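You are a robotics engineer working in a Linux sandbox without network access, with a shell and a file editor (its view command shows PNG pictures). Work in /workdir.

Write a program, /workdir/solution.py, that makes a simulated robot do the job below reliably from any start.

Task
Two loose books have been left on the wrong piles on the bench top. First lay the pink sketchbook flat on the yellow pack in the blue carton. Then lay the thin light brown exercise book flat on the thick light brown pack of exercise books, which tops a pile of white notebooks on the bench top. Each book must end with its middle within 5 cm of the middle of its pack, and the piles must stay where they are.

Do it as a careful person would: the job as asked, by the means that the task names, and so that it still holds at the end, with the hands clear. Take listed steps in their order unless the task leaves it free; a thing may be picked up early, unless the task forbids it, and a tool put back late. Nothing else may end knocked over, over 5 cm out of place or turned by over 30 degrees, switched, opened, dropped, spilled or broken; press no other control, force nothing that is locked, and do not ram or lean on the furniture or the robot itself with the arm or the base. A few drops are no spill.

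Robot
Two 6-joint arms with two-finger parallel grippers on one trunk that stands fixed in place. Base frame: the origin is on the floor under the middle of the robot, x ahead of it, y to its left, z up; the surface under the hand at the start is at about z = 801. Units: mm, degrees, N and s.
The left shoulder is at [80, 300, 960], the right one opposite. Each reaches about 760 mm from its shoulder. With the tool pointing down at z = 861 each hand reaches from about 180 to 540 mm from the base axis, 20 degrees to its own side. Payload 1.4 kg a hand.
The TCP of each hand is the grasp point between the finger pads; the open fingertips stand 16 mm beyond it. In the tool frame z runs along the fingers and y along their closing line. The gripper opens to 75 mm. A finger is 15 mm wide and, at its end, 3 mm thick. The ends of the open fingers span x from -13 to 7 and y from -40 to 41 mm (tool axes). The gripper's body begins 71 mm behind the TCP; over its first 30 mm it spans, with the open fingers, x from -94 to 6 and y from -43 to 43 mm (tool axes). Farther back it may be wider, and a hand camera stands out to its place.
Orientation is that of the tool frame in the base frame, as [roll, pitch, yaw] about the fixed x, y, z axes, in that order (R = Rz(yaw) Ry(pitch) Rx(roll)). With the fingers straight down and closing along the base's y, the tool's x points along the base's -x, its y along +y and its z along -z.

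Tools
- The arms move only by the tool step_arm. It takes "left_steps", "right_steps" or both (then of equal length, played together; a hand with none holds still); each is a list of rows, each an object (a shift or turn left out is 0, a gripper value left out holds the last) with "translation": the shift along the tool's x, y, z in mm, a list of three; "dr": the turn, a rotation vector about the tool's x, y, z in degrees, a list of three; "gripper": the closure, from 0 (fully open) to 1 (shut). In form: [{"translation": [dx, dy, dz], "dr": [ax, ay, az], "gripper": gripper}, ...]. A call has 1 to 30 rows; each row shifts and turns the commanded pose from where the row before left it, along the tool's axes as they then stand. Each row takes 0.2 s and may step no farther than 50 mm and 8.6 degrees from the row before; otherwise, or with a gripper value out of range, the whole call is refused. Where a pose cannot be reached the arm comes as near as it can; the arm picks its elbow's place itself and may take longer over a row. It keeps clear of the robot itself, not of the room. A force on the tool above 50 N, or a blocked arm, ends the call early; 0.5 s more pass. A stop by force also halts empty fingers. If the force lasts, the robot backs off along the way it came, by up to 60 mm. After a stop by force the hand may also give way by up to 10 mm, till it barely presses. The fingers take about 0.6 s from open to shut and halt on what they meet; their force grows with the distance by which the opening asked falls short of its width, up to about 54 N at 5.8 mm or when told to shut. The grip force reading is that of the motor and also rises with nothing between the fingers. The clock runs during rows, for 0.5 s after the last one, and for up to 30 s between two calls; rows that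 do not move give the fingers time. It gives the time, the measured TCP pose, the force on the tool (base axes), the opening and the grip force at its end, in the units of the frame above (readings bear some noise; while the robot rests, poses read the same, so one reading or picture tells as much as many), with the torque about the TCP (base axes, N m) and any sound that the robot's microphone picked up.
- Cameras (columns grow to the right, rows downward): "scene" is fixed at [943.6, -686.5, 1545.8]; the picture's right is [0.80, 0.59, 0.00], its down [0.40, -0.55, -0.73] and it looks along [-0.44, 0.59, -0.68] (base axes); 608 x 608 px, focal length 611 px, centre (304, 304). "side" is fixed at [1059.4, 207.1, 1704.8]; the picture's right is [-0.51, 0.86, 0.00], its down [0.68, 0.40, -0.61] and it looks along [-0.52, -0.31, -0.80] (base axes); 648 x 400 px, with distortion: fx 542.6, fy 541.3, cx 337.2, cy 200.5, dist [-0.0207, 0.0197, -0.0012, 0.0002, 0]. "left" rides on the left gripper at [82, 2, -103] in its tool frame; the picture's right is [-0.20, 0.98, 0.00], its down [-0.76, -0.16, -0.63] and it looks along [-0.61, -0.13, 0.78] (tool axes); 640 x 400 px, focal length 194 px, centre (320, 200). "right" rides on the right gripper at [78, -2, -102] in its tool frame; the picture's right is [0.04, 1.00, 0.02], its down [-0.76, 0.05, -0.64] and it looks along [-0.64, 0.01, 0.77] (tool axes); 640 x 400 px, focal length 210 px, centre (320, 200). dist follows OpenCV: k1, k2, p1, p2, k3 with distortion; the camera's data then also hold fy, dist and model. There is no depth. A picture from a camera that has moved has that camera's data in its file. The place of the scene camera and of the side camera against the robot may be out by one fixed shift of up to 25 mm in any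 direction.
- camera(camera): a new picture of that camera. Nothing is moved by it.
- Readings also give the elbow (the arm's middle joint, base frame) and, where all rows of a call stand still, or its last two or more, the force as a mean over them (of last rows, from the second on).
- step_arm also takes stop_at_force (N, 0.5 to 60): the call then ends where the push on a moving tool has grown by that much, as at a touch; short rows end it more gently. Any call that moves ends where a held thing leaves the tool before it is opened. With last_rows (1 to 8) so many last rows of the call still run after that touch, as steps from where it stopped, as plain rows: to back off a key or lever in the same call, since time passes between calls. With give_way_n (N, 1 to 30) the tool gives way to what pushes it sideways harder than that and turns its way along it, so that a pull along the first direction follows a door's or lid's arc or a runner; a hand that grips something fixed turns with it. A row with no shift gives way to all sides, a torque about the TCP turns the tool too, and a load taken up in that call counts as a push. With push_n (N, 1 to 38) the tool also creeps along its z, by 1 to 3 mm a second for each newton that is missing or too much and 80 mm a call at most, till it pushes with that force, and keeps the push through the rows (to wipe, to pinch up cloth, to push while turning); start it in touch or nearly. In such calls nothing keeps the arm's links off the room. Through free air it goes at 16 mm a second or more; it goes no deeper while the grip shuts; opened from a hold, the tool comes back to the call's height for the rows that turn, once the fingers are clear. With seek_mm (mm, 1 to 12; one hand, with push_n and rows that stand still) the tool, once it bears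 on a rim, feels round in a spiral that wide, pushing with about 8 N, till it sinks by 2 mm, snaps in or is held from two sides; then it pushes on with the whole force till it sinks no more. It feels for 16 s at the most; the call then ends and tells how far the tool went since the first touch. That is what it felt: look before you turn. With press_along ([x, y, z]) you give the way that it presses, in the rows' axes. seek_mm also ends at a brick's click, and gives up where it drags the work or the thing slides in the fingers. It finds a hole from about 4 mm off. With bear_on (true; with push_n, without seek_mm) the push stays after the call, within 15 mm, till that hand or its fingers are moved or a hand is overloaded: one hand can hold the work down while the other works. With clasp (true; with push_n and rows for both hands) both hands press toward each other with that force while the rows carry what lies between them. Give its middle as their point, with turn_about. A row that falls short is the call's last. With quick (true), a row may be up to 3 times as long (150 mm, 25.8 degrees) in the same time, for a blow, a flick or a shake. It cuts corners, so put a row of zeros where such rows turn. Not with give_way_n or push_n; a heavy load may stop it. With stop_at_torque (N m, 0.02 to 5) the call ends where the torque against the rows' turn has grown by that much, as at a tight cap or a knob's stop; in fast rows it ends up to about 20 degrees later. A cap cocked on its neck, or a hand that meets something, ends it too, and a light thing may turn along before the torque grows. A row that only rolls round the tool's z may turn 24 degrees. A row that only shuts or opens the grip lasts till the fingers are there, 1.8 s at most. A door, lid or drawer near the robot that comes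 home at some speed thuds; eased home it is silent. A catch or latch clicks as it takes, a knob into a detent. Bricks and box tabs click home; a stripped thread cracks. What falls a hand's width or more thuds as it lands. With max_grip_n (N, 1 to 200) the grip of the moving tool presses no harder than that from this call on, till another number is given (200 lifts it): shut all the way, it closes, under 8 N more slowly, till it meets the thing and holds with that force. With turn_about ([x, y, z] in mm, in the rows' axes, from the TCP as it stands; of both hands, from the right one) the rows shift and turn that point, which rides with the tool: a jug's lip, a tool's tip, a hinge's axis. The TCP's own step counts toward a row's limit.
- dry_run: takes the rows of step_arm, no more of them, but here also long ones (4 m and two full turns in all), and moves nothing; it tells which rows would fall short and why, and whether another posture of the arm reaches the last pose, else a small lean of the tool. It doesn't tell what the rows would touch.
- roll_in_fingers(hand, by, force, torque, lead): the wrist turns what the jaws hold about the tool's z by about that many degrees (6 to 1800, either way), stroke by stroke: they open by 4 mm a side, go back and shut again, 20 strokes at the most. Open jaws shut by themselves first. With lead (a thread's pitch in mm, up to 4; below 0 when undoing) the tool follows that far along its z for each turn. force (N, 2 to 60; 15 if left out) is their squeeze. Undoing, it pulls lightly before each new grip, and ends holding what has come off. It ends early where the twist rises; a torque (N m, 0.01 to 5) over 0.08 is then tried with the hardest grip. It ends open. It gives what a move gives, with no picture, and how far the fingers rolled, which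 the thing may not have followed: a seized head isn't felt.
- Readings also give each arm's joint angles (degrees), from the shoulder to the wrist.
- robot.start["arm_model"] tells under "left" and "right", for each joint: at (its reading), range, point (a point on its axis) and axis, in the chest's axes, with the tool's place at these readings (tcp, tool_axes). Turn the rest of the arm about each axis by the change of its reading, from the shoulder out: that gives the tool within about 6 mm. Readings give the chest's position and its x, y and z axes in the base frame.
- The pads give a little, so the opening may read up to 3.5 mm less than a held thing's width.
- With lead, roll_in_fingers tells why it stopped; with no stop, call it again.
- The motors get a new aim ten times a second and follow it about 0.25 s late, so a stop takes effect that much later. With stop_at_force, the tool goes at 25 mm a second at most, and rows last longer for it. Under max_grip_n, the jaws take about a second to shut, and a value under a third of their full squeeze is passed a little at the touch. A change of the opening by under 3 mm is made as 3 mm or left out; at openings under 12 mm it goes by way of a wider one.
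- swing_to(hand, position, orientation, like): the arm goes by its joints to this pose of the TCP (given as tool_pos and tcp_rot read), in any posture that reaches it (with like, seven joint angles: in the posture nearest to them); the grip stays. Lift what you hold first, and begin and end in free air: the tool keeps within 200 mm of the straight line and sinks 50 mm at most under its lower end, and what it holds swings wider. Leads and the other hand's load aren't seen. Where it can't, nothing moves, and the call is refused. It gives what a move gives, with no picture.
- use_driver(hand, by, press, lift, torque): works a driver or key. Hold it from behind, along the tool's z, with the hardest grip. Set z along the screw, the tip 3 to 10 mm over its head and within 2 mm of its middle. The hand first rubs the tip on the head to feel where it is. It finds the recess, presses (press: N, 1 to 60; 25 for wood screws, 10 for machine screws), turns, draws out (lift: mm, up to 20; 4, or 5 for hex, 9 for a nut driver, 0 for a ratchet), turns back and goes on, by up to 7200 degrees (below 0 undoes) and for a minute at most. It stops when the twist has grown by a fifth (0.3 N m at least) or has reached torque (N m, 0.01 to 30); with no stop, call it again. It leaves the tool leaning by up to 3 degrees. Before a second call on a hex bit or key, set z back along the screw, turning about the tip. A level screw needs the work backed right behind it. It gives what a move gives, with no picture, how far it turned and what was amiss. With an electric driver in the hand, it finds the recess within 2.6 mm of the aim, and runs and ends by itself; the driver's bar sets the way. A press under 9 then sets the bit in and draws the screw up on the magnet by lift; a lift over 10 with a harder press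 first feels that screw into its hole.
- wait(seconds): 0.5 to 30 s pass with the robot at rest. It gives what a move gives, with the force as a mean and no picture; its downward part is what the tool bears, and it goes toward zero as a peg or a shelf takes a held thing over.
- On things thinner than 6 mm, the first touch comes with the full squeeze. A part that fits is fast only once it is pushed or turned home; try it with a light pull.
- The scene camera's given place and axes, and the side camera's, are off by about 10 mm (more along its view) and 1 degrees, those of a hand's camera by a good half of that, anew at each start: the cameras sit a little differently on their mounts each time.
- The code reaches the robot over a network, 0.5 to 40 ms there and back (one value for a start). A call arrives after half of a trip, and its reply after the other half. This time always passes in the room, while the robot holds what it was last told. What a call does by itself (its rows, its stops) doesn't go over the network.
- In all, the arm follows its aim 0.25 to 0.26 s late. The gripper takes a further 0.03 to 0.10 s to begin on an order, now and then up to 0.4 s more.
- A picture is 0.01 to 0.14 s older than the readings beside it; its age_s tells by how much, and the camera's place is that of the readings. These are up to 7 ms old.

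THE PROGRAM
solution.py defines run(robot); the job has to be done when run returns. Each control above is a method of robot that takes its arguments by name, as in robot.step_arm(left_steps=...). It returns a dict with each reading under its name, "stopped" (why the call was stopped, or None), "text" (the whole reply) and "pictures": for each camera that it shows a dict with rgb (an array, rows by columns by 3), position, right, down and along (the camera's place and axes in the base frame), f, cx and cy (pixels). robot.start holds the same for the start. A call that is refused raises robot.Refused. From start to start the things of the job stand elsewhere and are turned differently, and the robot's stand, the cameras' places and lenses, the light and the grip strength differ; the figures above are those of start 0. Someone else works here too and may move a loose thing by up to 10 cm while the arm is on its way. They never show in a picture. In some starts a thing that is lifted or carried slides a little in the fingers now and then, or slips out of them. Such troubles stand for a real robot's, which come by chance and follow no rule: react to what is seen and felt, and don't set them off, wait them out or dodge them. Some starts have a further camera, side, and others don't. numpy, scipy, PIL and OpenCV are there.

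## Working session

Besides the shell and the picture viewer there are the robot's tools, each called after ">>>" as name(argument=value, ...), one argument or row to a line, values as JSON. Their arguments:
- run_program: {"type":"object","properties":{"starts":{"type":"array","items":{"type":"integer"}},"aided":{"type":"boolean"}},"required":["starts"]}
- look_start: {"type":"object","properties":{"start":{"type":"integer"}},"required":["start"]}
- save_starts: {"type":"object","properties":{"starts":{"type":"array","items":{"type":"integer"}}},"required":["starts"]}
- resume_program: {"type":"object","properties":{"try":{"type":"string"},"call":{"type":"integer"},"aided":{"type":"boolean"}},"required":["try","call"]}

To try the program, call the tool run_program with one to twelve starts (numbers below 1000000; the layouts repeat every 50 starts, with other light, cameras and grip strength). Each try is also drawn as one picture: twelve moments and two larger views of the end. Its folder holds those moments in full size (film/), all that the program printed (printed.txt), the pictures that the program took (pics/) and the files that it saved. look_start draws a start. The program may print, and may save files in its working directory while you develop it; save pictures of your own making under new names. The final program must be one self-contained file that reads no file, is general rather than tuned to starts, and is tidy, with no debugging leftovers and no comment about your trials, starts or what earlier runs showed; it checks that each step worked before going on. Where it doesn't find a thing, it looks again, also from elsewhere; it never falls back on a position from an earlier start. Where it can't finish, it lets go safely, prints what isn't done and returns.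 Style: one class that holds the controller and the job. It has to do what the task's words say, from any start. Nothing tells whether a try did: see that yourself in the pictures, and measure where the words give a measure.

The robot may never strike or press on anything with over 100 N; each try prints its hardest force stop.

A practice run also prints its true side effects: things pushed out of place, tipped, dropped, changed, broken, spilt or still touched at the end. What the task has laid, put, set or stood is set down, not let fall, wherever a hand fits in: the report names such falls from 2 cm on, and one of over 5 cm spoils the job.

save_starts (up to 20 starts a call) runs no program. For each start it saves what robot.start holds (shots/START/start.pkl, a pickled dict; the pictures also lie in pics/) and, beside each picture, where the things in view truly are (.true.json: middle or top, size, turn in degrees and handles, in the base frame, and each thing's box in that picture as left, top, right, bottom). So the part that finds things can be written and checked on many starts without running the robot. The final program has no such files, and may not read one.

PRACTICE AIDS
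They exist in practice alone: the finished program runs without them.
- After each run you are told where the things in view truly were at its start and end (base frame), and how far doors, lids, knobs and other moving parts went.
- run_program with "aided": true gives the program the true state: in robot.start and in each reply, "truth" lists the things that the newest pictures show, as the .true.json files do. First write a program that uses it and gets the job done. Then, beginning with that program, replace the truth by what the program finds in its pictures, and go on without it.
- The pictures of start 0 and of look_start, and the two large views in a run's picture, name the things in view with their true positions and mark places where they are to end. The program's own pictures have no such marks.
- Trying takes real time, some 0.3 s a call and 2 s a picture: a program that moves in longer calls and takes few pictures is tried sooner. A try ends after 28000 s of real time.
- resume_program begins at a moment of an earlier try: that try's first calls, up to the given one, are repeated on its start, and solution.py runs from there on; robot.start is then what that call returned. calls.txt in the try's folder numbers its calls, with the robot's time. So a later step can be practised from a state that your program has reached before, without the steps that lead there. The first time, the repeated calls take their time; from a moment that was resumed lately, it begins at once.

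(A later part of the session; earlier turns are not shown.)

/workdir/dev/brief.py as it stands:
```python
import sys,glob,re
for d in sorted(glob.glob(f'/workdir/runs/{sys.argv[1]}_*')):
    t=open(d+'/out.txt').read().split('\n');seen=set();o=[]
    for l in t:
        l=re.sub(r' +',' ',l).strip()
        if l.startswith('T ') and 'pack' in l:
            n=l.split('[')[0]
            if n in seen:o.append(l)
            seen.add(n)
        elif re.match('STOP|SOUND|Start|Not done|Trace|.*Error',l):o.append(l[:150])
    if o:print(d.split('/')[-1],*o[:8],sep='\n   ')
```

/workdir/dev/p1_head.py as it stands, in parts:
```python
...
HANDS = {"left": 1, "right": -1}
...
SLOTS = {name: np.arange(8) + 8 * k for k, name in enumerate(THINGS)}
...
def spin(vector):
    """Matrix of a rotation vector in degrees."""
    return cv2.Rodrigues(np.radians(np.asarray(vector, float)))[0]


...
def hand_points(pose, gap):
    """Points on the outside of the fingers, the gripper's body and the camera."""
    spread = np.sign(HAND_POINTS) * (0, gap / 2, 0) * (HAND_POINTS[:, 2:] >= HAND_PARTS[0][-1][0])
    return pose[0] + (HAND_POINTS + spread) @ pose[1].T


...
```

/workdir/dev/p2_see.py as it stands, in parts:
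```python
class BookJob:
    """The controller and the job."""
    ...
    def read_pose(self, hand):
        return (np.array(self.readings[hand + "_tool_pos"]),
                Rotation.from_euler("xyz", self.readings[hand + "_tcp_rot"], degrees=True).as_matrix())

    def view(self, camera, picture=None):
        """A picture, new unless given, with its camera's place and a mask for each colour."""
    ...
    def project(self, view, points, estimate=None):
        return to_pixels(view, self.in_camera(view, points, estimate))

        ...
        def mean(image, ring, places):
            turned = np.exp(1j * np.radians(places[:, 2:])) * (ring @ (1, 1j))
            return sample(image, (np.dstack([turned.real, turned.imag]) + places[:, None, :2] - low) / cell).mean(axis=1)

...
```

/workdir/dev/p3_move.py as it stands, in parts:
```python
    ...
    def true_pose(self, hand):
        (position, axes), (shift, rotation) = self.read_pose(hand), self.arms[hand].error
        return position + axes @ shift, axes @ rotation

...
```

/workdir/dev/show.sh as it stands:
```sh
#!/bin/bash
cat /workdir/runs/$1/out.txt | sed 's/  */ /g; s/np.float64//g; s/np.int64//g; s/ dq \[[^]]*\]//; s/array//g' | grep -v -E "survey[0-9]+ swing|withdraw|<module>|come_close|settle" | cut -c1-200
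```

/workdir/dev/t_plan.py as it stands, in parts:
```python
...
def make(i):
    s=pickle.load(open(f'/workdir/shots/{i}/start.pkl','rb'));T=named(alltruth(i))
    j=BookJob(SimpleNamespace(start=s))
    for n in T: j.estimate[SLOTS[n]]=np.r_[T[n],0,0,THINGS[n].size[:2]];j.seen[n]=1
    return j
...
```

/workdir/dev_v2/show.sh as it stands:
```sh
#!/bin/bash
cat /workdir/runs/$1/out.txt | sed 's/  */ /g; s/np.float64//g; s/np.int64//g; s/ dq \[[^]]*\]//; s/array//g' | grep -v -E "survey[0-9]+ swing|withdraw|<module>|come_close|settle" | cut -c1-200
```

>>> run_program(
  starts=[51,52,58,59,64,66,69,71,73,86],
  aided=true,
)

```text
start 51: the program ran to its end; ended at 82 s after 69 calls; force stops 0; side effects: none; picture: runs/016_start51/film.png
truly, at the start (base frame, mm): sketchbook middle [662.0, -13.0, 923.0], turned -146.0 degrees; small notebook pack of five middle [606.0, 221.0, 941.0], turned 91.0 degrees; exercise book middle [672.0, -320.0, 911.0], turned -90.0 degrees; exercise book pack of six middle [694.0, -46.0, 898.0], turned -146.0 degrees; small notebook pack of five middle [603.0, 222.0, 869.0], turned 91.0 degrees; small notebook pack of five middle [606.0, 221.0, 907.0], turned 90.0 degrees; small notebook pack of five middle [601.0, 227.0, 831.0], turned 95.0 degrees; display carton middle [612.0, 225.0, 859.0], turned -90.0 degrees; small notebook pack of five middle [717.0, -320.0, 893.0], turned -90.0 degrees; notebook pack of five middle [737.0, -321.0, 861.0], turned -90.0 degrees; notebook pack of five middle [737.0, -321.0, 826.0], turned -90.0 degrees; bench basket pull handle middle [691.0, 420.0, 1034.0], turned to -0.0 degrees (shut 0.0, open 140.0); bench basket front left wheel middle [794.0, 271.0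, 839.0], turned to 0.0 degrees (shut 0.0, open 360.0); notebook pack of five middle [724.0, -30.0, 861.0], turned 14.0 degrees; rubber stamp middle [680.0, -614.0, 847.0], turned -44.0 degrees; notebook pack of five middle [724.0, -30.0, 826.0], turned 14.0 degrees
truly, at the end (base frame, mm): sketchbook middle [580.0, 225.0, 960.0], turned -137.0 degrees; small notebook pack of five middle [606.0, 221.0, 940.0], turned 91.0 degrees; exercise book middle [676.0, -56.0, 921.0], turned -70.0 degrees; exercise book pack of six middle [694.0, -46.0, 898.0], turned -146.0 degrees; small notebook pack of five middle [606.0, 221.0, 906.0], turned 90.0 degrees; small notebook pack of five middle [603.0, 222.0, 868.0], turned 91.0 degrees
truly, parts that move: bench basket pull handle turns from 0 (shut) to 140 (open) degrees: -0 at the start, -0 to -0 on the way, -0 at the end; bench basket front left wheel turns from 0 (shut) to 360 (open) degrees: 0 at the start, 0 to 0 on the way, 0 at the end; bench basket front handle turns from 0 (shut) to 92 (open) degrees: -0 at the start, -0 to -0 on the way, -0 at the end; scanner power switch turns from -9 (shut) to 9 (open) degrees: 9 at the start, 9 to 9 on the way, 9 at the end
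pinch:sk lay:sk pinch:ex lay:ex [24, 18]

start 52: the program ran to its end; ended at 108 s after 82 calls; force stops 0; side effects: none; picture: runs/016_start52/film.png
truly, at the start (base frame, mm): sketchbook middle [676.0, 33.0, 909.0], turned 127.0 degrees; small notebook pack of five middle [603.0, 296.0, 927.0], turned -99.0 degrees; exercise book middle [622.0, -247.0, 898.0], turned -97.0 degrees; exercise book pack of six middle [645.0, -1.0, 885.0], turned 127.0 degrees; small notebook pack of five middle [667.0, -252.0, 880.0], turned -97.0 degrees; small notebook pack of five middle [603.0, 296.0, 893.0], turned -100.0 degrees; notebook pack of five middle [687.0, -255.0, 847.0], turned -97.0 degrees; small notebook pack of five middle [606.0, 296.0, 855.0], turned -99.0 degrees; notebook pack of five middle [687.0, -255.0, 812.0], turned -97.0 degrees; small notebook pack of five middle [607.0, 300.0, 818.0], turned 83.0 degrees; display carton middle [620.0, 302.0, 849.0], turned -97.0 degrees; rubber stamp middle [673.0, -525.0, 834.0], turned -59.0 degrees; notebook pack of five middle [708.0, 18.0, 847.0], turned -7.0 degrees
truly, at the end (base frame, mm): sketchbook middle [578.0, 301.0, 947.0], turned 121.0 degrees; small notebook pack of five middle [603.0, 296.0, 927.0], turned -99.0 degrees; exercise book middle [634.0, 15.0, 907.0], turned -106.0 degrees; exercise book pack of six middle [645.0, -1.0, 885.0], turned 127.0 degrees; small notebook pack of five middle [603.0, 296.0, 893.0], turned -100.0 degrees; small notebook pack of five middle [606.0, 296.0, 855.0], turned -99.0 degrees
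truly, parts that move: bench basket front left wheel turns from 0 (shut) to 360 (open) degrees: 0 at the start, 0 to 0 on the way, 0 at the end; bench basket pull handle turns from 0 (shut) to 140 (open) degrees: -0 at the start, -0 to -0 on the way, -0 at the end; bench basket front handle turns from 0 (shut) to 92 (open) degrees: -0 at the start, -0 to -0 on the way, -0 at the end
push:sk pinch:sk lay:sk pinch:ex lay:ex [23, 20]

start 58: the program ran to its end; ended at 89 s after 66 calls; force stops 0; side effects: none; picture: runs/016_start58/film.png
truly, at the start (base frame, mm): sketchbook middle [663.0, -34.0, 910.0], turned -179.0 degrees; small notebook pack of five middle [539.0, 196.0, 928.0], turned -84.0 degrees; exercise book middle [637.0, -339.0, 898.0], turned -88.0 degrees; exercise book pack of six middle [673.0, -78.0, 885.0], turned -179.0 degrees; small notebook pack of five middle [539.0, 196.0, 894.0], turned -86.0 degrees; small notebook pack of five middle [542.0, 196.0, 856.0], turned -85.0 degrees; small notebook pack of five middle [542.0, 204.0, 818.0], turned 93.0 degrees; display carton middle [556.0, 204.0, 847.0], turned -88.0 degrees; small notebook pack of five middle [682.0, -338.0, 880.0], turned -88.0 degrees; notebook pack of five middle [702.0, -337.0, 848.0], turned -88.0 degrees; notebook pack of five middle [702.0, -337.0, 813.0], turned -88.0 degrees; bench basket pull handle middle [627.0, 401.0, 1021.0], turned to -0.0 degrees (shut 0.0, open 140.0); notebook pack of five middle [694.0, -57.0, 848.0], turned 2.0 degrees; notebook pack of five middle [694.0, -57.0, 813.0], turned 2.0 degrees; rubber stamp middle [638.0, -608.0, 834.0], turned -70.0 degrees; bench basket front left wheel middle [736.0, 256.0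, 826.0], turned to 0.0 degrees (shut 0.0, open 360.0)
truly, at the end (base frame, mm): sketchbook middle [531.0, 186.0, 947.0], turned 158.0 degrees; small notebook pack of five middle [545.0, 193.0, 928.0], turned -85.0 degrees; exercise book middle [657.0, -77.0, 908.0], turned -88.0 degrees; exercise book pack of six middle [673.0, -78.0, 885.0], turned -179.0 degrees; small notebook pack of five middle [540.0, 196.0, 894.0], turned -86.0 degrees; small notebook pack of five middle [542.0, 196.0, 856.0], turned -85.0 degrees; bench basket pull handle middle [627.0, 401.0, 1021.0], turned to -0.0 degrees (shut 0.0, open 140.0); small notebook pack of five middle [543.0, 204.0, 818.0], turned 93.0 degrees; display carton middle [556.0, 204.0, 847.0], turned -88.0 degrees
truly, parts that move: bench basket pull handle turns from 0 (shut) to 140 (open) degrees: -0 at the start, -0 to -0 on the way, -0 at the end; bench basket front left wheel turns from 0 (shut) to 360 (open) degrees: 0 at the start, 0 to 0 on the way, 0 at the end; bench basket front handle turns from 0 (shut) to 92 (open) degrees: -0 at the start, -0 to -0 on the way, -0 at the end; bench basket front right wheel turns from 0 (shut) to 360 (open) degrees: 0 at the start, 0 to 0 on the way, 0 at the end
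pinch:sk lay:sk pinch:ex lay:ex [12, 17]

start 59: the program ran to its end; ended at 287 s after 216 calls; force stops 0; side effects: booklet doesn't lie flat; picture: runs/016_start59/film.png
truly, at the start (base frame, mm): sketchbook middle [650.0, -9.0, 917.0], turned 45.0 degrees; small notebook pack of five middle [507.0, 270.0, 936.0], turned -92.0 degrees; exercise book middle [611.0, -274.0, 906.0], turned -87.0 degrees; exercise book pack of six middle [612.0, 17.0, 893.0], turned 45.0 degrees; small notebook pack of five middle [507.0, 270.0, 902.0], turned -93.0 degrees; small notebook pack of five middle [510.0, 270.0, 864.0], turned -92.0 degrees; small notebook pack of five middle [512.0, 273.0, 826.0], turned 85.0 degrees; display carton middle [519.0, 267.0, 857.0], turned -87.0 degrees; small notebook pack of five middle [656.0, -272.0, 888.0], turned -87.0 degrees; notebook pack of five middle [676.0, -271.0, 855.0], turned -87.0 degrees; notebook pack of five middle [676.0, -271.0, 820.0], turned -87.0 degrees; rubber stamp middle [613.0, -602.0, 842.0], turned -115.0 degrees; bench basket pull handle middle [587.0, 466.0, 1028.0], turned to -0.0 degrees (shut 0.0, open 140.0); bench basket front left wheel middle [698.0, 323.0, 834.0], turned to 0.0 degrees (shut 0.0, open 360.0); notebook pack of five middle [660.0, 16.0, 855.0], turned -5.0 degrees; notebook pack of five middle [663.0, 11.0, 820.0], turned -4.0 degrees
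truly, at the end (base frame, mm): sketchbook middle [802.0, 39.0, 856.0], turned 47.0 degrees; small notebook pack of five middle [507.0, 270.0, 935.0], turned -92.0 degrees; exercise book middle [660.0, -270.0, 906.0], turned -80.0 degrees; exercise book pack of six middle [620.0, 16.0, 893.0], turned 43.0 degrees; small notebook pack of five middle [507.0, 270.0, 901.0], turned -93.0 degrees; small notebook pack of five middle [510.0, 270.0, 864.0], turned -92.0 degrees; display carton middle [519.0, 267.0, 857.0], turned -87.0 degrees; small notebook pack of five middle [512.0, 273.0, 826.0], turned 85.0 degrees; bench basket pull handle middle [587.0, 466.0, 1028.0], turned to -0.0 degrees (shut 0.0, open 140.0)
truly, parts that move: bench basket pull handle turns from 0 (shut) to 140 (open) degrees: -0 at the start, -0 to -0 on the way, -0 at the end; bench basket front left wheel turns from 0 (shut) to 360 (open) degrees: 0 at the start, 0 to 0 on the way, 0 at the end; bench basket front handle turns from 0 (shut) to 92 (open) degrees: -0 at the start, -0 to -0 on the way, -0 at the end
push:sk pinch:sk lay:sk pinch:sk lay:sk pinch:sk pinch:sk pinch:sk pinch:sk [None, None]

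start 64: the program ran to its end; ended at 108 s after 83 calls; force stops 0; side effects: none; picture: runs/016_start64/film.png
truly, at the start (base frame, mm): sketchbook middle [688.0, 199.0, 917.0], turned 118.0 degrees; small notebook pack of five middle [544.0, 440.0, 935.0], turned -91.0 degrees; exercise book middle [679.0, -94.0, 905.0], turned -83.0 degrees; exercise book pack of six middle [652.0, 171.0, 893.0], turned 118.0 degrees; small notebook pack of five middle [544.0, 440.0, 901.0], turned -92.0 degrees; small notebook pack of five middle [536.0, 443.0, 825.0], turned 93.0 degrees; small notebook pack of five middle [547.0, 440.0, 863.0], turned -91.0 degrees; display carton middle [549.0, 440.0, 855.0], turned -83.0 degrees; rubber stamp middle [777.0, -351.0, 842.0], turned -79.0 degrees; small notebook pack of five middle [723.0, -88.0, 888.0], turned -83.0 degrees; notebook pack of five middle [743.0, -86.0, 855.0], turned -83.0 degrees; notebook pack of five middle [700.0, 190.0, 855.0], turned -11.0 degrees; notebook pack of five middle [743.0, -86.0, 820.0], turned -83.0 degrees; notebook pack of five middle [700.0, 190.0, 820.0], turned -11.0 degrees
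truly, at the end (base frame, mm): sketchbook middle [742.0, 208.0, 917.0], turned 98.0 degrees; small notebook pack of five middle [544.0, 440.0, 935.0], turned -91.0 degrees; exercise book middle [679.0, -94.0, 905.0], turned -83.0 degrees; exercise book pack of six middle [654.0, 171.0, 893.0], turned 116.0 degrees; small notebook pack of five middle [544.0, 440.0, 901.0], turned -92.0 degrees; small notebook pack of five middle [547.0, 439.0, 863.0], turned -91.0 degrees; small notebook pack of five middle [537.0, 443.0, 825.0], turned 93.0 degrees; display carton middle [549.0, 439.0, 855.0], turned -83.0 degrees
truly, parts that move: bench basket front left wheel turns from 0 (shut) to 360 (open) degrees: 0 at the start, 0 to 0 on the way, 0 at the end; bench basket pull handle turns from 0 (shut) to 140 (open) degrees: -0 at the start, -0 to -0 on the way, -0 at the end
push:sk pinch:sk pinch:sk [None, None]

start 66: the program ran to its end; ended at 73 s after 56 calls; force stops 0; side effects: none; picture: runs/016_start66/film.png
truly, at the start (base frame, mm): sketchbook middle [715.0, -71.0, 905.0], turned 57.0 degrees; small notebook pack of five middle [571.0, 182.0, 923.0], turned -83.0 degrees; exercise book middle [685.0, -351.0, 893.0], turned -86.0 degrees; exercise book pack of six middle [672.0, -54.0, 880.0], turned 57.0 degrees; small notebook pack of five middle [571.0, 182.0, 889.0], turned -84.0 degrees; small notebook pack of five middle [574.0, 183.0, 851.0], turned -83.0 degrees; small notebook pack of five middle [576.0, 187.0, 813.0], turned 92.0 degrees; display carton middle [581.0, 188.0, 841.0], turned -86.0 degrees; small notebook pack of five middle [730.0, -348.0, 875.0], turned -86.0 degrees; notebook pack of five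 middle [750.0, -347.0, 843.0], turned -86.0 degrees; notebook pack of five middle [750.0, -347.0, 808.0], turned -86.0 degrees; bench basket pull handle middle [644.0, 388.0, 1016.0], turned to -0.0 degrees (shut 0.0, open 140.0); notebook pack of five middle [723.0, -56.0, 843.0], turned 16.0 degrees; notebook pack of five middle [719.0, -52.0, 808.0], turned 15.0 degrees; rubber stamp middle [719.0, -595.0, 829.0], turned -102.0 degrees
truly, at the end (base frame, mm): sketchbook middle [744.0, -71.0, 905.0], turned 54.0 degrees; small notebook pack of five middle [571.0, 182.0, 923.0], turned -83.0 degrees; exercise book middle [685.0, -351.0, 893.0], turned -86.0 degrees; exercise book pack of six middle [672.0, -54.0, 880.0], turned 57.0 degrees; small notebook pack of five middle [571.0, 182.0, 889.0], turned -84.0 degrees; bench basket pull handle middle [644.0, 388.0, 1016.0], turned to -0.0 degrees (shut 0.0, open 140.0); small notebook pack of five middle [574.0, 183.0, 851.0], turned -83.0 degrees; display carton middle [581.0, 188.0, 841.0], turned -86.0 degrees; small notebook pack of five middle [576.0, 187.0, 813.0], turned 92.0 degrees
truly, parts that move: bench basket pull handle turns from 0 (shut) to 140 (open) degrees: -0 at the start, -0 to -0 on the way, -0 at the end; bench basket front handle turns from 0 (shut) to 92 (open) degrees: -0 at the start, -0 to -0 on the way, -0 at the end; bench basket front left wheel turns from 0 (shut) to 360 (open) degrees: 0 at the start, 0 to 0 on the way, 0 at the end; scanner power switch turns from -9 (shut) to 9 (open) degrees: 9 at the start, 9 to 9 on the way, 9 at the end
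push:sk pinch:sk [None, None]

start 69: the program ran to its end; ended at 105 s after 85 calls; force stops 0; side effects: none; picture: runs/016_start69/film.png
truly, at the start (base frame, mm): sketchbook middle [729.0, 15.0, 909.0], turned 131.0 degrees; small notebook pack of five middle [624.0, 258.0, 927.0], turned -87.0 degrees; exercise book middle [694.0, -283.0, 898.0], turned -90.0 degrees; exercise book pack of six middle [701.0, -21.0, 885.0], turned 131.0 degrees; small notebook pack of five middle [624.0, 258.0, 893.0], turned -89.0 degrees; small notebook pack of five middle [627.0, 258.0, 855.0], turned -87.0 degrees; small notebook pack of five middle [623.0, 271.0, 817.0], turned 94.0 degrees; display carton middle [628.0, 262.0, 849.0], turned -90.0 degrees; small notebook pack of five middle [739.0, -283.0, 880.0], turned -90.0 degrees; notebook pack of five middle [759.0, -283.0, 847.0], turned -90.0 degrees; notebook pack of five middle [759.0, -283.0, 812.0], turned -90.0 degrees; bench basket pull handle middle [705.0, 457.0, 1020.0], turned to -0.0 degrees (shut 0.0, open 140.0); rubber stamp middle [696.0, -577.0, 834.0], turned -100.0 degrees; bench basket front left wheel middle [810.0, 309.0, 826.0], turned to 0.0 degrees (shut 0.0, open 360.0)
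truly, at the end (base frame, mm): sketchbook middle [602.0, 257.0, 947.0], turned 125.0 degrees; small notebook pack of five middle [624.0, 258.0, 927.0], turned -87.0 degrees; exercise book middle [686.0, -4.0, 907.0], turned -90.0 degrees; exercise book pack of six middle [701.0, -21.0, 885.0], turned 131.0 degrees; small notebook pack of five middle [624.0, 258.0, 893.0], turned -89.0 degrees
truly, parts that move: bench basket pull handle turns from 0 (shut) to 140 (open) degrees: -0 at the start, -0 to -0 on the way, -0 at the end; bench basket front left wheel turns from 0 (shut) to 360 (open) degrees: 0 at the start, 0 to 0 on the way, 0 at the end; bench basket front handle turns from 0 (shut) to 92 (open) degrees: -0 at the start, -0 to -0 on the way, -0 at the end; scanner power switch turns from -9 (shut) to 9 (open) degrees: 9 at the start, 9 to 9 on the way, 9 at the end
push:sk pinch:sk lay:sk pinch:ex lay:ex [20, 25]

start 71: the program ran to its end; ended at 116 s after 88 calls; force stops 0; side effects: none; picture: runs/016_start71/film.png
truly, at the start (base frame, mm): sketchbook middle [656.0, -24.0, 920.0], turned 102.0 degrees; small notebook pack of five middle [549.0, 210.0, 938.0], turned -91.0 degrees; exercise book middle [603.0, -331.0, 908.0], turned -91.0 degrees; exercise book pack of six middle [614.0, -42.0, 895.0], turned 102.0 degrees; small notebook pack of five middle [648.0, -332.0, 890.0], turned -91.0 degrees; small notebook pack of five middle [549.0, 210.0, 904.0], turned -93.0 degrees; small notebook pack of five middle [552.0, 209.0, 866.0], turned -92.0 degrees; display carton middle [551.0, 216.0, 856.0], turned -91.0 degrees; notebook pack of five middle [668.0, -332.0, 858.0], turned -91.0 degrees; notebook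 pack of five middle [668.0, -332.0, 823.0], turned -91.0 degrees; bench basket pull handle middle [633.0, 409.0, 1031.0], turned to -0.0 degrees (shut 0.0, open 140.0); notebook pack of five middle [676.0, -44.0, 858.0], turned -1.0 degrees; notebook pack of five middle [676.0, -44.0, 823.0], turned -1.0 degrees; rubber stamp middle [669.0, -623.0, 844.0], turned -44.0 degrees; bench basket front left wheel middle [734.0, 258.0, 836.0], turned to 0.0 degrees (shut 0.0, open 360.0)
truly, at the end (base frame, mm): sketchbook middle [546.0, 214.0, 957.0], turned 66.0 degrees; small notebook pack of five middle [549.0, 210.0, 938.0], turned -91.0 degrees; exercise book middle [589.0, -42.0, 918.0], turned -40.0 degrees; exercise book pack of six middle [614.0, -42.0, 895.0], turned 102.0 degrees; small notebook pack of five middle [549.0, 210.0, 904.0], turned -93.0 degrees; small notebook pack of five middle [552.0, 209.0, 866.0], turned -92.0 degrees; small notebook pack of five middle [540.0, 217.0, 828.0], turned 94.0 degrees; display carton middle [551.0, 216.0, 856.0], turned -91.0 degrees; bench basket pull handle middle [633.0, 409.0, 1031.0], turned to -0.0 degrees (shut 0.0, open 140.0)
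truly, parts that move: bench basket pull handle turns from 0 (shut) to 140 (open) degrees: -0 at the start, -0 to -0 on the way, -0 at the end; bench basket front left wheel turns from 0 (shut) to 360 (open) degrees: 0 at the start, 0 to 0 on the way, 0 at the end; bench basket front handle turns from 0 (shut) to 92 (open) degrees: -0 at the start, -0 to -0 on the way, -0 at the end; bench basket front right wheel turns from 0 (shut) to 360 (open) degrees: 0 at the start, 0 to 0 on the way, 0 at the end
push:sk pinch:sk lay:sk pinch:ex lay:ex [6, 24]

start 73: the program ran to its end; ended at 119 s after 90 calls; force stops 0; side effects: none; picture: runs/016_start73/film.png
truly, at the start (base frame, mm): sketchbook middle [705.0, 59.0, 919.0], turned 92.0 degrees; small notebook pack of five middle [607.0, 306.0, 937.0], turned -97.0 degrees; exercise book middle [632.0, -235.0, 907.0], turned -93.0 degrees; exercise book pack of six middle [660.0, 49.0, 894.0], turned 92.0 degrees; small notebook pack of five middle [677.0, -238.0, 889.0], turned -93.0 degrees; display carton middle [597.0, 312.0, 858.0], turned -93.0 degrees; small notebook pack of five middle [601.0, 313.0, 827.0], turned 79.0 degrees; small notebook pack of five middle [607.0, 306.0, 903.0], turned -99.0 degrees; small notebook pack of five middle [610.0, 305.0, 865.0], turned -98.0 degrees; notebook pack of five middle [697.0, -239.0, 857.0], turned -93.0 degrees; notebook pack of five middle [697.0, -239.0, 822.0], turned -93.0 degrees; rubber stamp middle [613.0, -563.0, 843.0], turned -146.0 degrees; marker pen middle [738.0, -471.0, 814.0], turned -55.0 degrees
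truly, at the end (base frame, mm): sketchbook middle [601.0, 290.0, 957.0], turned 96.0 degrees; small notebook pack of five middle [607.0, 306.0, 937.0], turned -97.0 degrees; exercise book middle [662.0, 10.0, 916.0], turned -44.0 degrees; exercise book pack of six middle [660.0, 49.0, 894.0], turned 92.0 degrees; small notebook pack of five middle [607.0, 306.0, 903.0], turned -99.0 degrees; small notebook pack of five middle [610.0, 305.0, 865.0], turned -98.0 degrees; display carton middle [597.0, 312.0, 858.0], turned -93.0 degrees; small notebook pack of five middle [601.0, 313.0, 827.0], turned 79.0 degrees
truly, parts that move: bench basket pull handle turns from 0 (shut) to 140 (open) degrees: -0 at the start, -0 to -0 on the way, -0 at the end; bench basket front left wheel turns from 0 (shut) to 360 (open) degrees: 0 at the start, 0 to 0 on the way, 0 at the end; bench basket front handle turns from 0 (shut) to 92 (open) degrees: -0 at the start, -0 to -0 on the way, -0 at the end
push:sk pinch:sk lay:sk pinch:ex lay:ex [16, 38]

start 86: the program ran to its end; ended at 78 s after 64 calls; force stops 0; side effects: none; picture: runs/016_start86/film.png
truly, at the start (base frame, mm): sketchbook middle [753.0, 10.0, 906.0], turned -151.0 degrees; small notebook pack of five middle [642.0, 258.0, 924.0], turned -87.0 degrees; exercise book middle [757.0, -271.0, 894.0], turned -86.0 degrees; exercise book pack of six middle [782.0, -25.0, 882.0], turned -151.0 degrees; small notebook pack of five middle [642.0, 258.0, 890.0], turned -88.0 degrees; small notebook pack of five middle [645.0, 258.0, 852.0], turned -87.0 degrees; small notebook pack of five middle [644.0, 269.0, 814.0], turned 93.0 degrees; display carton middle [655.0, 268.0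, 846.0], turned -86.0 degrees; bench basket pull handle middle [719.0, 468.0, 1017.0], turned to -0.0 degrees (shut 0.0, open 140.0); small notebook pack of five middle [802.0, -268.0, 877.0], turned -86.0 degrees; notebook pack of five middle [822.0, -267.0, 844.0], turned -86.0 degrees; notebook pack of five middle [822.0, -267.0, 809.0], turned -86.0 degrees; bench basket front left wheel middle [833.0, 328.0, 823.0], turned to 0.0 degrees (shut 0.0, open 360.0)
truly, at the end (base frame, mm): sketchbook middle [618.0, 256.0, 944.0], turned -131.0 degrees; small notebook pack of five middle [642.0, 258.0, 924.0], turned -87.0 degrees; exercise book middle [769.0, -32.0, 904.0], turned -76.0 degrees; exercise book pack of six middle [782.0, -25.0, 882.0], turned -151.0 degrees
truly, parts that move: bench basket pull handle turns from 0 (shut) to 140 (open) degrees: -0 at the start, -0 to -0 on the way, -0 at the end; bench basket front left wheel turns from 0 (shut) to 360 (open) degrees: 0 at the start, 0 to 0 on the way, 0 at the end; bench basket front handle turns from 0 (shut) to 92 (open) degrees: -0 at the start, -0 to -0 on the way, -0 at the end
pinch:sk lay:sk pinch:ex lay:ex [23, 14]
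```

```bash
cd /workdir/dev && python3 brief.py 016
```

```text
016_start58
   T yellow pack [545. 193. 942. -85. 0.]
016_start59
   Starting over: the right arm fell short: out of reach.
   T brown pack [619. 15. 913. 43. 0.]
   Starting over: the right arm fell short: out of reach.
   Not done: the sketchbook does not lie on the middle of the yellow pack.
   Not done: the exercise book does not lie on the middle of the brown pack.
016_start64
   T brown pack [655. 171. 913. 116. 0.]
   Not done: the sketchbook does not lie on the middle of the yellow pack.
   Not done: the exercise book does not lie on the middle of the brown pack.
016_start66
   Not done: the sketchbook does not lie on the middle of the yellow pack.
   Not done: the exercise book does not lie on the middle of the brown pack.
```

```bash
cd /workdir/dev && for s in 64 66; do echo == $s; ./show.sh 016_start$s | sed -n '6,$p' | cut -c1-165; done
```

```text
== 64
UPDATE 12 ['scene', 'side', 'left', 'right'] sk[-6 5 -1 0]1.0 ex[-6 5 -2 0]1.0 ye[-9 5 -1 0]0.9 bl[-6 4 -3 0]0.4 br[-6 1 -2 -1]0.4 [ 1.5 -1.7 -2.5 -0.6 2.9 -1.5]
ACT push sketchbook ('right', ([-17.7, 33.7, 0. ]), ([630.4, 100.6, 930.5]), 28, 28, ([679.7, 222.8, 920.8]), 113)
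 #13 reach_out711 swing706 r tip [ 603.3 85.5 1013. ] err [1.9 0.6 7.1] gap 42.2
UPDATE 19 ['scene', 'side', 'right'] sk[-6 6 2 0]1.0 ex[-5 5 1 0]1.0 ye[-9 5 2 0]0.9 bl[-5 4 0 0]0.4 br[-5 3 2 -1]0.4 [-0.5 -0.4 -8.6 -0.8 2.8 -1.4]
 #20 push903 move682 r tip [644.2 109.9 966.7] err [-0.1 1.9 2.9] gap 42.2
 #21 push904 move682 r tip [642. 108.2 936.6] err [-2. 0.5 -7.8] gap 42.2
 #23 push906 move682 r tip [646.2 108.2 933.4] err [1.8 0.2 4.4] gap 42.2
 #24 put_right1002 push907 r tip [645.4 108. 931. ] err [ 1.1 -0. 2.2] gap 42.2
 T sketchbook [683. 220. 921.5 111. 0. ]
 #25 push908 move682 r tip [620.9 149.1 930.7] err [-5.4 7.1 1.9] gap 42.2
 #26 put_right1002 push909 r tip [625. 144.5 932.8] err [-1.5 2.8 3.9] gap 42.2
 #27 push910 move682 r tip [630. 136.9 968.3] err [-0.2 1.9 4.4] gap 42.2
UPDATE 35 ['scene', 'side', 'right'] sk[-6 7 2 0]1.0 ex[-5 5 1 0]1.0 ye[-9 5 2 1]0.9 bl[-5 4 0 1]0.4 br[-6 4 1 -1]0.5 [ 0.9 -0.1 0.6 -0.6 2.9 -1.1]
PLAN sketchbook {'cost': (48.5), 'promise': (43.8), 'hand': 'left', 'roll': (-90), 'spot': ([51. , 79.7]), 'angle': (240), 'pitch': (17)}
ACT pinch sketchbook 
 #36 reach_out711 swing706 l tip [536.4 253.2 976.9] err [-2.4 0.8 -4.1] gap 72.2
UPDATE 42 ['scene', 'side', 'left'] sk[-4 5 2 0]1.0 ex[-4 4 1 0]1.0 ye[-8 4 3 0]0.9 bl[-4 3 0 0]0.4 br[-5 3 2 -1]0.5 [-3.5 2.7 -1.5 -0.6 1.1 1. ]
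 #43 pinch945 move682 l tip [559.8 250.7 949.3] err [ 4.3 1.3 12.3] gap 71.8
 T sketchbook [714. 216. 921.5 105. 0. ]
 #49 pinch945 move682 l tip [603.2 245.9 949.7] err [ 6.3 2.9 12.6] gap 71.8
 #55 pinch947 move682 l tip [594.5 235.1 988.6] err [-2.2 -7.3 -1.9] gap 0.0
 #56 pinch948 grip687 l tip [594.5 235.1 988.5] err [-2.2 -7.3 -2. ] gap 0.0
 #57 let_go933 move682 l tip [592.3 234.4 932.8] err [-4.4 -8. -3.5] gap 72.2
 #58 let_go936 move682 l tip [552.2 234.9 938.3] err [ -3.2 -13.7 1.8] gap 72.2
UPDATE 66 ['scene', 'side', 'left'] sk[-4 4 3 0]1.0 ex[-4 3 1 0]1.0 ye[-7 3 2 0]0.9 bl[-4 2 0 0]0.4 br[-4 1 2 -1]0.5 [-0.6 4.6 0.9 1.2 1.1 1.7]
PLAN sketchbook {'cost': (58.9), 'promise': (54.9), 'hand': 'left', 'roll': (-90), 'spot': ([61.1, 78. ]), 'angle': (250), 'pitch': (17)}
ACT pinch sketchbook 
 #67 reach_out711 swing706 l tip [567.5 264.4 974.9] err [-1.1 0.1 -4.7] gap 72.2
UPDATE 73 ['scene', 'side', 'left'] sk[-3 3 3 0]1.0 ex[-4 3 1 0]1.0 ye[-6 2 3 0]0.9 bl[-4 2 0 0]0.4 br[-3 1 2 -2]0.5 [-2.6 1.4 -1.6 -0.5 1. 1. ]
 #74 pinch945 move682 l tip [592.2 260.9 949.8] err [ 4.1 0.5 12.6] gap 71.8
 T sketchbook [742. 208. 921.5 98. 0. ]
 T brown pack [655. 171. 913. 116. 0.]
 #80 pinch945 move682 l tip [636.4 261.3 950.2] err [ 6.5 4.3 12.9] gap 71.8
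 #86 pinch947 move682 l tip [628.9 246.5 986.5] err [-0.8 -9.8 -4.2] gap 0.0
 #87 pinch948 grip687 l tip [628.9 246.6 986.5] err [-0.8 -9.7 -4.2] gap 0.0
 #88 let_go933 move682 l tip [631.4 245.8 952.1] err [ 1.4 -10.5 14.9] gap 71.8
 #89 let_go936 move682 l tip [588.8 243.8 951.4] err [ 0.5 -15.6 14.2] gap 71.8
UPDATE 97 ['scene', 'side', 'left'] sk[-3 2 3 0]1.0 ex[-4 2 1 0]1.0 ye[-6 1 3 0]0.9 bl[-3 1 0 0]0.4 br[-4 0 2 0]0.5 [0.4 4.5 0.7 1.2 1.1 1.5]
Not done: the sketchbook does not lie on the middle of the yellow pack.
Not done: the exercise book does not lie on the middle of the brown pack.
== 66
UPDATE 12 ['scene', 'side', 'left', 'right'] sk[ 4 -2 5 0]1.0 ex[ 4 -2 4 0]1.0 ye[ 1 -2 4 1]0.9 bl[ 3 -2 4 1]0.4 br[ 0 -2 6 -1]0.5 [ 1.5 -2.6 3.1 0.5 1.1 -1.7]
ACT push sketchbook ('right', ([ 31.8, -20.7, 0. ]), ([647. , -12.9, 924. ]), 57, 28, ([737.8, -88.3, 914.5]), 55)
 #13 reach_out711 swing706 r tip [ 629.6 -38.4 1003.8] err [0.9 1.9 4.5] gap 41.9
UPDATE 19 ['scene', 'side', 'right'] sk[3 0 5 0]0.9 ex[ 4 -1 4 0]1.0 ye[ 0 -1 4 1]0.9 bl[ 3 -1 4 1]0.4 br[ 2 -2 5 -1]0.3 [ 1.4 -1.7 0.8 0.1 2.8 -1. ]
 #20 push903 move682 r tip [654.7 2.4 956.3] err [0.3 0.6 2.3] gap 41.9
 #21 push904 move682 r tip [652.3 2.1 932.5] err [-2. 0.3 -2.3] gap 41.9
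 #23 push906 move682 r tip [655. 1.9 921.6] err [0.6 0.1 2.5] gap 41.9
 #24 put_right1002 push907 r tip [656.1 2.6 919.8] err [1.6 0.8 0.6] gap 41.9
 T sketchbook [736. -86. 909.5 57. 0. ]
 #25 push908 move682 r tip [688.1 -21.7 920.3] err [ 1.7 -2.6 1.3] gap 42.2
 #26 put_right1002 push909 r tip [687.1 -18.4 923.5] err [0.9 0.5 4.4] gap 41.9
 #27 push910 move682 r tip [680.4 -15.1 952.6] err [ 0.5 -0.3 -1.4] gap 41.9
UPDATE 35 ['scene', 'side', 'right'] sk[4 1 4 0]1.0 ex[ 4 -1 4 0]1.0 ye[ 0 -1 4 1]0.9 bl[ 3 -1 3 1]0.4 br[ 0 0 5 -1]0.4 [ 0.3 -1.4 1.5 0.5 1.1 -1.5]
PLAN sketchbook {'cost': (79.8), 'promise': (74.6), 'hand': 'right', 'roll': (90), 'spot': ([-60.3, -85.6]), 'angle': (310), 'pitch': (17)}
ACT pinch sketchbook 
 #36 reach_out711 swing706 r tip [ 715.5 -188.9 974. ] err [0.4 1. 4.6] gap 71.9
UPDATE 42 ['scene', 'side', 'right'] sk[2 1 4 0]1.0 ex[ 3 -1 4 0]0.8 ye[ 0 -1 4 1]0.9 bl[3 0 4 1]0.4 br[-1 0 5 -1]0.4 [ 2.6 -0.5 -0.1 1.5 0.7 -0.4]
 #43 pinch945 move682 r tip [ 732. -188.2 940. ] err [ 1.8 -0.4 13.3] gap 71.9
 T sketchbook [743. -74. 909.5 63. 0. ]
 #49 pinch945 move682 r tip [ 791.1 -182.3 940.6] err [ 3.4 -1.4 13.9] gap 71.9
 T sketchbook [745. -73. 909.5 64. 0. ]
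 #55 pinch947 move682 r tip [ 777.7 -176.8 928. ] err [ -4. 4.3 -12.6] gap 0.0
 #56 pinch948 grip687 r tip [ 777.4 -176.9 927.5] err [ -4.3 4.2 -13.1] gap 0.0
 T sketchbook [746. -73. 913.5 65. 6. ]
 #57 let_go933 move682 r tip [ 789.5 -173.8 947.2] err [ 1.7 6.5 20.3] gap 71.9
 T sketchbook [744. -71. 909.5 54. 0. ]
 #58 let_go936 move682 r tip [ 732.7 -183.1 942.9] err [ 2.4 4.2 15.9] gap 71.9
UPDATE 66 ['scene', 'side', 'right'] sk[2 1 4 1]1.0 ex[4 0 3 0]1.0 ye[ 0 -1 3 1]0.9 bl[2 0 3 1]0.4 br[-1 1 4 0]0.5 [ 1.2 -1.4 2.5 0.6 1.2 -1.6]
Not done: the sketchbook does not lie on the middle of the yellow pack.
Not done: the exercise book does not lie on the middle of the brown pack.
```

```bash
cd /workdir/dev && ./show.sh 016_start59 | sed -n '6,62p' | cut -c1-165; python3 - <<'E'
import pickle
L=pickle.load(open('/workdir/runs/016_start59/log.pkl','rb'))
for i,(k,kw,r) in enumerate(L):
    if 'out of reach' in r.get('text',''): print(i,[l for l in r['text'].split('\n') if 'out of reach' in l or 'right_joint' in l])
E
```

```text
UPDATE 12 ['scene', 'side', 'left', 'right'] sk[ 5 -2 -4 0]1.0 ex[ 6 -2 -5 0]1.0 ye[ 1 -2 -6 1]0.9 bl[ 5 -2 -6 0]0.4 br[ 4 -3 -5 0]0.3 [ 0.5 -0.6 3.5 0.9 -2. -0. ]
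ACT push sketchbook ('left', ([-37.5, -37.5, -0. ]), ([657.6, 77.5, 928.4]), -21, 36, ([638.3, -39.5, 917.2]), 52)
 #13 reach_out711 swing706 l tip [ 629.2 83.6 1007. ] err [-0.8 -4.8 5.4] gap 44.8
UPDATE 19 ['scene', 'side', 'left'] sk[ 4 -3 -2 0]0.9 ex[ 5 -3 -3 0]1.0 ye[-1 -3 -3 1]0.9 bl[ 4 -3 -3 0]0.4 br[ 3 -4 -3 0]0.3 [ 3.5 2.1 -7. 3.7 1.1 -2.7]
 #20 push903 move682 l tip [668.9 70.7 961.9] err [-1.2 -0.8 2.8] gap 44.8
 #21 push904 move682 l tip [666.8 70.9 938.1] err [-3.2 -0.7 -2. ] gap 44.8
 #24 push906 move682 l tip [672.7 69.8 926.7] err [ 2.4 -1.7 2.3] gap 44.8
 #25 put_right1002 push907 l tip [671.4 69.6 924.7] err [ 1.2 -1.8 0.4] gap 44.8
 T sketchbook [636. -34. 921.5 54. 0. ]
 #26 push908 move682 l tip [633.9 33.7 926.2] err [ 1.1 -0.2 2. ] gap 45.2
 #27 put_right1002 push909 l tip [635.4 35.6 927.8] err [2.5 1.5 3.5] gap 44.8
 #28 push910 move682 l tip [640.2 40.8 959. ] err [ 0. -0.6 -0.1] gap 44.8
UPDATE 36 ['scene', 'side', 'left'] sk[ 4 -2 -1 0]1.0 ex[ 5 -3 -2 0]1.0 ye[ 0 -2 -2 1]0.9 bl[ 5 -2 -3 1]0.4 br[ 2 -4 -2 0]0.5 [-1. -2.5 -3. 2.5 1.1 -3.2]
PLAN sketchbook {'cost': (54.3), 'promise': (48.7), 'hand': 'right', 'roll': (-90), 'spot': ([-57.4, 76.9]), 'angle': (320), 'pitch': (10)}
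ACT pinch sketchbook 
 #37 reach_out711 swing706 r tip [493. -49. 975.7] err [-1.9 0.8 -3.1] gap 71.8
UPDATE 43 ['scene', 'side', 'right'] sk[ 6 -1 -2 0]1.0 ex[ 8 -2 -4 0]1.0 ye[ 1 -2 -4 1]0.9 bl[ 7 -1 -4 1]0.4 br[ 4 -3 -3 1]0.5 [-6.8 -3.1 6.8 1.8 -1.9 0.8]
 #44 pinch945 move682 r tip [511.5 -43. 934.3] err [0.2 2.1 1.7] gap 71.8
 #45 pinch945 move682 r tip [552.2 -34. 934. ] err [0.1 0.9 1.4] gap 71.8
 T sketchbook [638. -35. 940.5 54. 11. ]
 #46 pinch947 move682 r tip [549.4 -33.1 953.3] err [-0.5 2.2 -6.2] gap 8.7
 #47 pinch948 grip687 r tip [549.4 -33.1 953.2] err [-0.5 2.2 -6.3] gap 8.7
UPDATE 51 ['scene', 'side'] sk[ 7 -1 -2 0]1.0 ex[ 8 -2 -4 0]1.0 ye[ 1 -2 -4 1]0.9 bl[ 7 -2 -4 1]0.4 br[ 4 -3 -4 1]0.5 [-4.7 15.6 7.8 -0.2 0.2 0. ]
GRASP [-54.7 79.8] -40 [ 1.2 -1.6]
ACT lay sketchbook 
 T sketchbook [638. -35. 992.5 54. 8. ]
 #52 lay964 move682 r tip [549. -33.3 999.8] err [-0.5 -0.2 -6.9] gap 8.7
UPDATE 56 ['scene', 'side'] sk[ 7 -1 -3 0]0.9 ex[ 8 -2 -4 0]0.9 ye[ 1 -1 -4 1]0.9 bl[ 7 -2 -5 1]0.4 br[ 4 -3 -4 1]0.4 [-4.6 15.5 7.9 -0.2 0.1 0. ]
GRASP [-54.6 79.3] -40 [0.7 0.4]
 T sketchbook [506. 199. 985.5 56. 8. ]
Starting over: the right arm fell short: out of reach.
 T sketchbook [636. -34. 970.5 56. 13. ]
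 #58 back_off978 move682 r tip [544.5 -38.5 988.4] err [ -5.5 -3. -20.9] gap 8.7
 T sketchbook [641. -31. 940.5 56. 11. ]
 #59 back_off979 move682 r tip [548.1 -34.4 953.4] err [-1.8 1.2 -6.3] gap 8.7
 T sketchbook [640. -32. 921.5 54. 0. ]
 #60 let_go933 move682 r tip [550.2 -34.8 933.1] err [-1.9 0.2 0.3] gap 71.8
 #61 let_go936 move682 r tip [511.3 -43.2 935.6] err [-0. 2.2 2.7] gap 71.8
UPDATE 69 ['scene', 'side', 'right'] sk[ 6 -1 -3 1]1.0 ex[ 7 -2 -4 0]1.0 ye[ 1 -2 -4 1]0.9 bl[ 7 -2 -4 1]0.4 br[ 4 -3 -4 1]0.4 [ 0.6 -0.6 6. 0.9 -1.9 0.3]
PLAN sketchbook {'cost': (66.8), 'promise': (58.7), 'hand': 'right', 'roll': (-90), 'spot': ([-63.8, 71.6]), 'angle': (300), 'pitch': (10)}
ACT pinch sketchbook 
 #70 reach_out711 swing706 r tip [480.2 -39.6 985.7] err [-4.2 -0.4 1.3] gap 74.9
UPDATE 76 ['scene', 'side', 'right'] sk[ 6 0 -3 1]1.0 ex[ 8 -2 -4 0]1.0 ye[ 2 -1 -4 1]0.9 bl[ 7 -1 -5 1]0.4 br[ 5 -3 -4 0]0.5 [-5.7 -1.8 3.3 1.8 -1.7 0.9]
 #77 pinch945 move682 r tip [508.4 -36.2 938.2] err [0.8 3.4 6.2] gap 74.9
 T sketchbook [646. -33. 921.5 52. 0. ]
 T brown pack [619. 15. 913. 43. 0.]
 #80 pinch945 move682 r tip [559.2 -36.4 939.2] err [1.8 7.4 7.2] gap 74.9
 T sketchbook [658. -42. 937.5 53. 11. ]
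 #83 pinch947 move682 r tip [554.7 -47.2 952.4] err [-0.6 -3.5 -6.8] gap 8.7
 #84 pinch948 grip687 r tip [554.7 -47.2 952.2] err [-0.6 -3.5 -7. ] gap 8.7
UPDATE 88 ['scene', 'side'] sk[ 7 0 -4 0]1.0 ex[ 8 -2 -4 0]1.0 ye[ 2 -1 -4 1]0.9 bl[ 7 -2 -5 1]0.4 br[ 6 -1 -4 0]0.4 [-4.6 15.6 7.4 -0.2 0.1 -0. ]
GRASP [-70.8 87.3] -59 [ 1.3 -1.4]
ACT lay sketchbook 
 T sketchbook [ 663. -48. 1002.5 52. 7. ]
 #89 lay964 move682 r tip [ 554.5 -52. 1009.2] err [-0.2 -4.6 0.2] gap 8.4
UPDATE 93 ['scene', 'side'] sk[ 7 -1 -3 0]0.9 ex[ 8 -2 -4 0]0.8 ye[ 2 -1 -4 1]0.9 bl[ 7 -2 -5 1]0.4 br[ 6 -1 -4 0]0.5 [-4.8 15.5 7.5 -0.2 0.1 -0. ]
GRASP [-73.8 89.8] -59 [ 1.3 -0.1]
57 ['right_joint angles: [70.7, 48.7, 0.0, 77.1, -20.0, 145.9, -78.2]', 'right hand out of reach, approached as far as the arm can: row 14 (row 14: the arm would meet the other arm; short by 8.0 mm and 0.0 degrees)']
94 ['right_joint angles: [68.2, 50.3, 0.0, 70.7, -13.1, 157.8, -74.3]', 'right hand out of reach, approached as far as the arm can: row 13 (row 13: the arm would meet the other arm; short by 15.0 mm and 0.0 degrees)']
```

```bash
cd /workdir/dev
cat > t_hand.py <<'E'
from t_plan import *
P=[]
for i in range(40):
    j=make(i)
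    for h in HANDS:
        p,a=j.read_pose(h);P.append((np.array(j.robot.start['pictures'][h]['position'])-p)@a)
print(np.min(P,0),np.max(P,0))
ims=[]
for run,idx,hand in(('016_start64',42,'left'),('016_start66',42,'right')):
    L=pickle.load(open(f'/workdir/runs/{run}/log.pkl','rb'));j=BookJob(SimpleNamespace(start=L[0][2]));j.estimate=L[idx][2]['estimate'];print(L[idx][2]['mount'])
    j.readings=[r for k,_,r in L[:idx] if k=='step_arm'][-1]
    e,a=j.estimate[SLOTS[hand]],j.read_pose(hand)[1];j.arms[hand].error=e[:3]@a,a.T@spin(e[3:])@a
    pts=hand_points(j.true_pose(hand),72)
    for k,kw,r in L[idx-5:idx]:
        if k=='camera' and kw['camera']!=hand:
            v=j.view(kw['camera'],r['pictures'][kw['camera']]);px=j.project(v,pts);c=px.mean(0);R=95 if v.camera=='side' else 115;s=380/R
            im=cv2.warpAffine(v.rgb,np.array([[s,0,-(c[0]-R-.5)*s],[0,s,-(c[1]-R-.5)*s]]),(760,760),flags=cv2.INTER_CUBIC)
            im=np.ascontiguousarray((255*(im.clip(0,255)/255)**.6).astype('uint8')[...,::-1])
            for p in (px-c+R)*s: cv2.circle(im,(int(p[0]),int(p[1])),2,(0,0,255),-1)
            ims.append(im)
cv2.imwrite('m.png',np.vstack([np.hstack(ims[:2]),np.hstack(ims[2:])]))
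E
python3 t_hand.py
```

```text
[  75.  -14. -106.] [ 88.  14. -98.]
{'left': array([ 4., -2., -2.]), 'right': array([-1., -2.,  2.])}
{'left': array([ 1., -0.,  9.]), 'right': array([-4., -4., -3.])}
```

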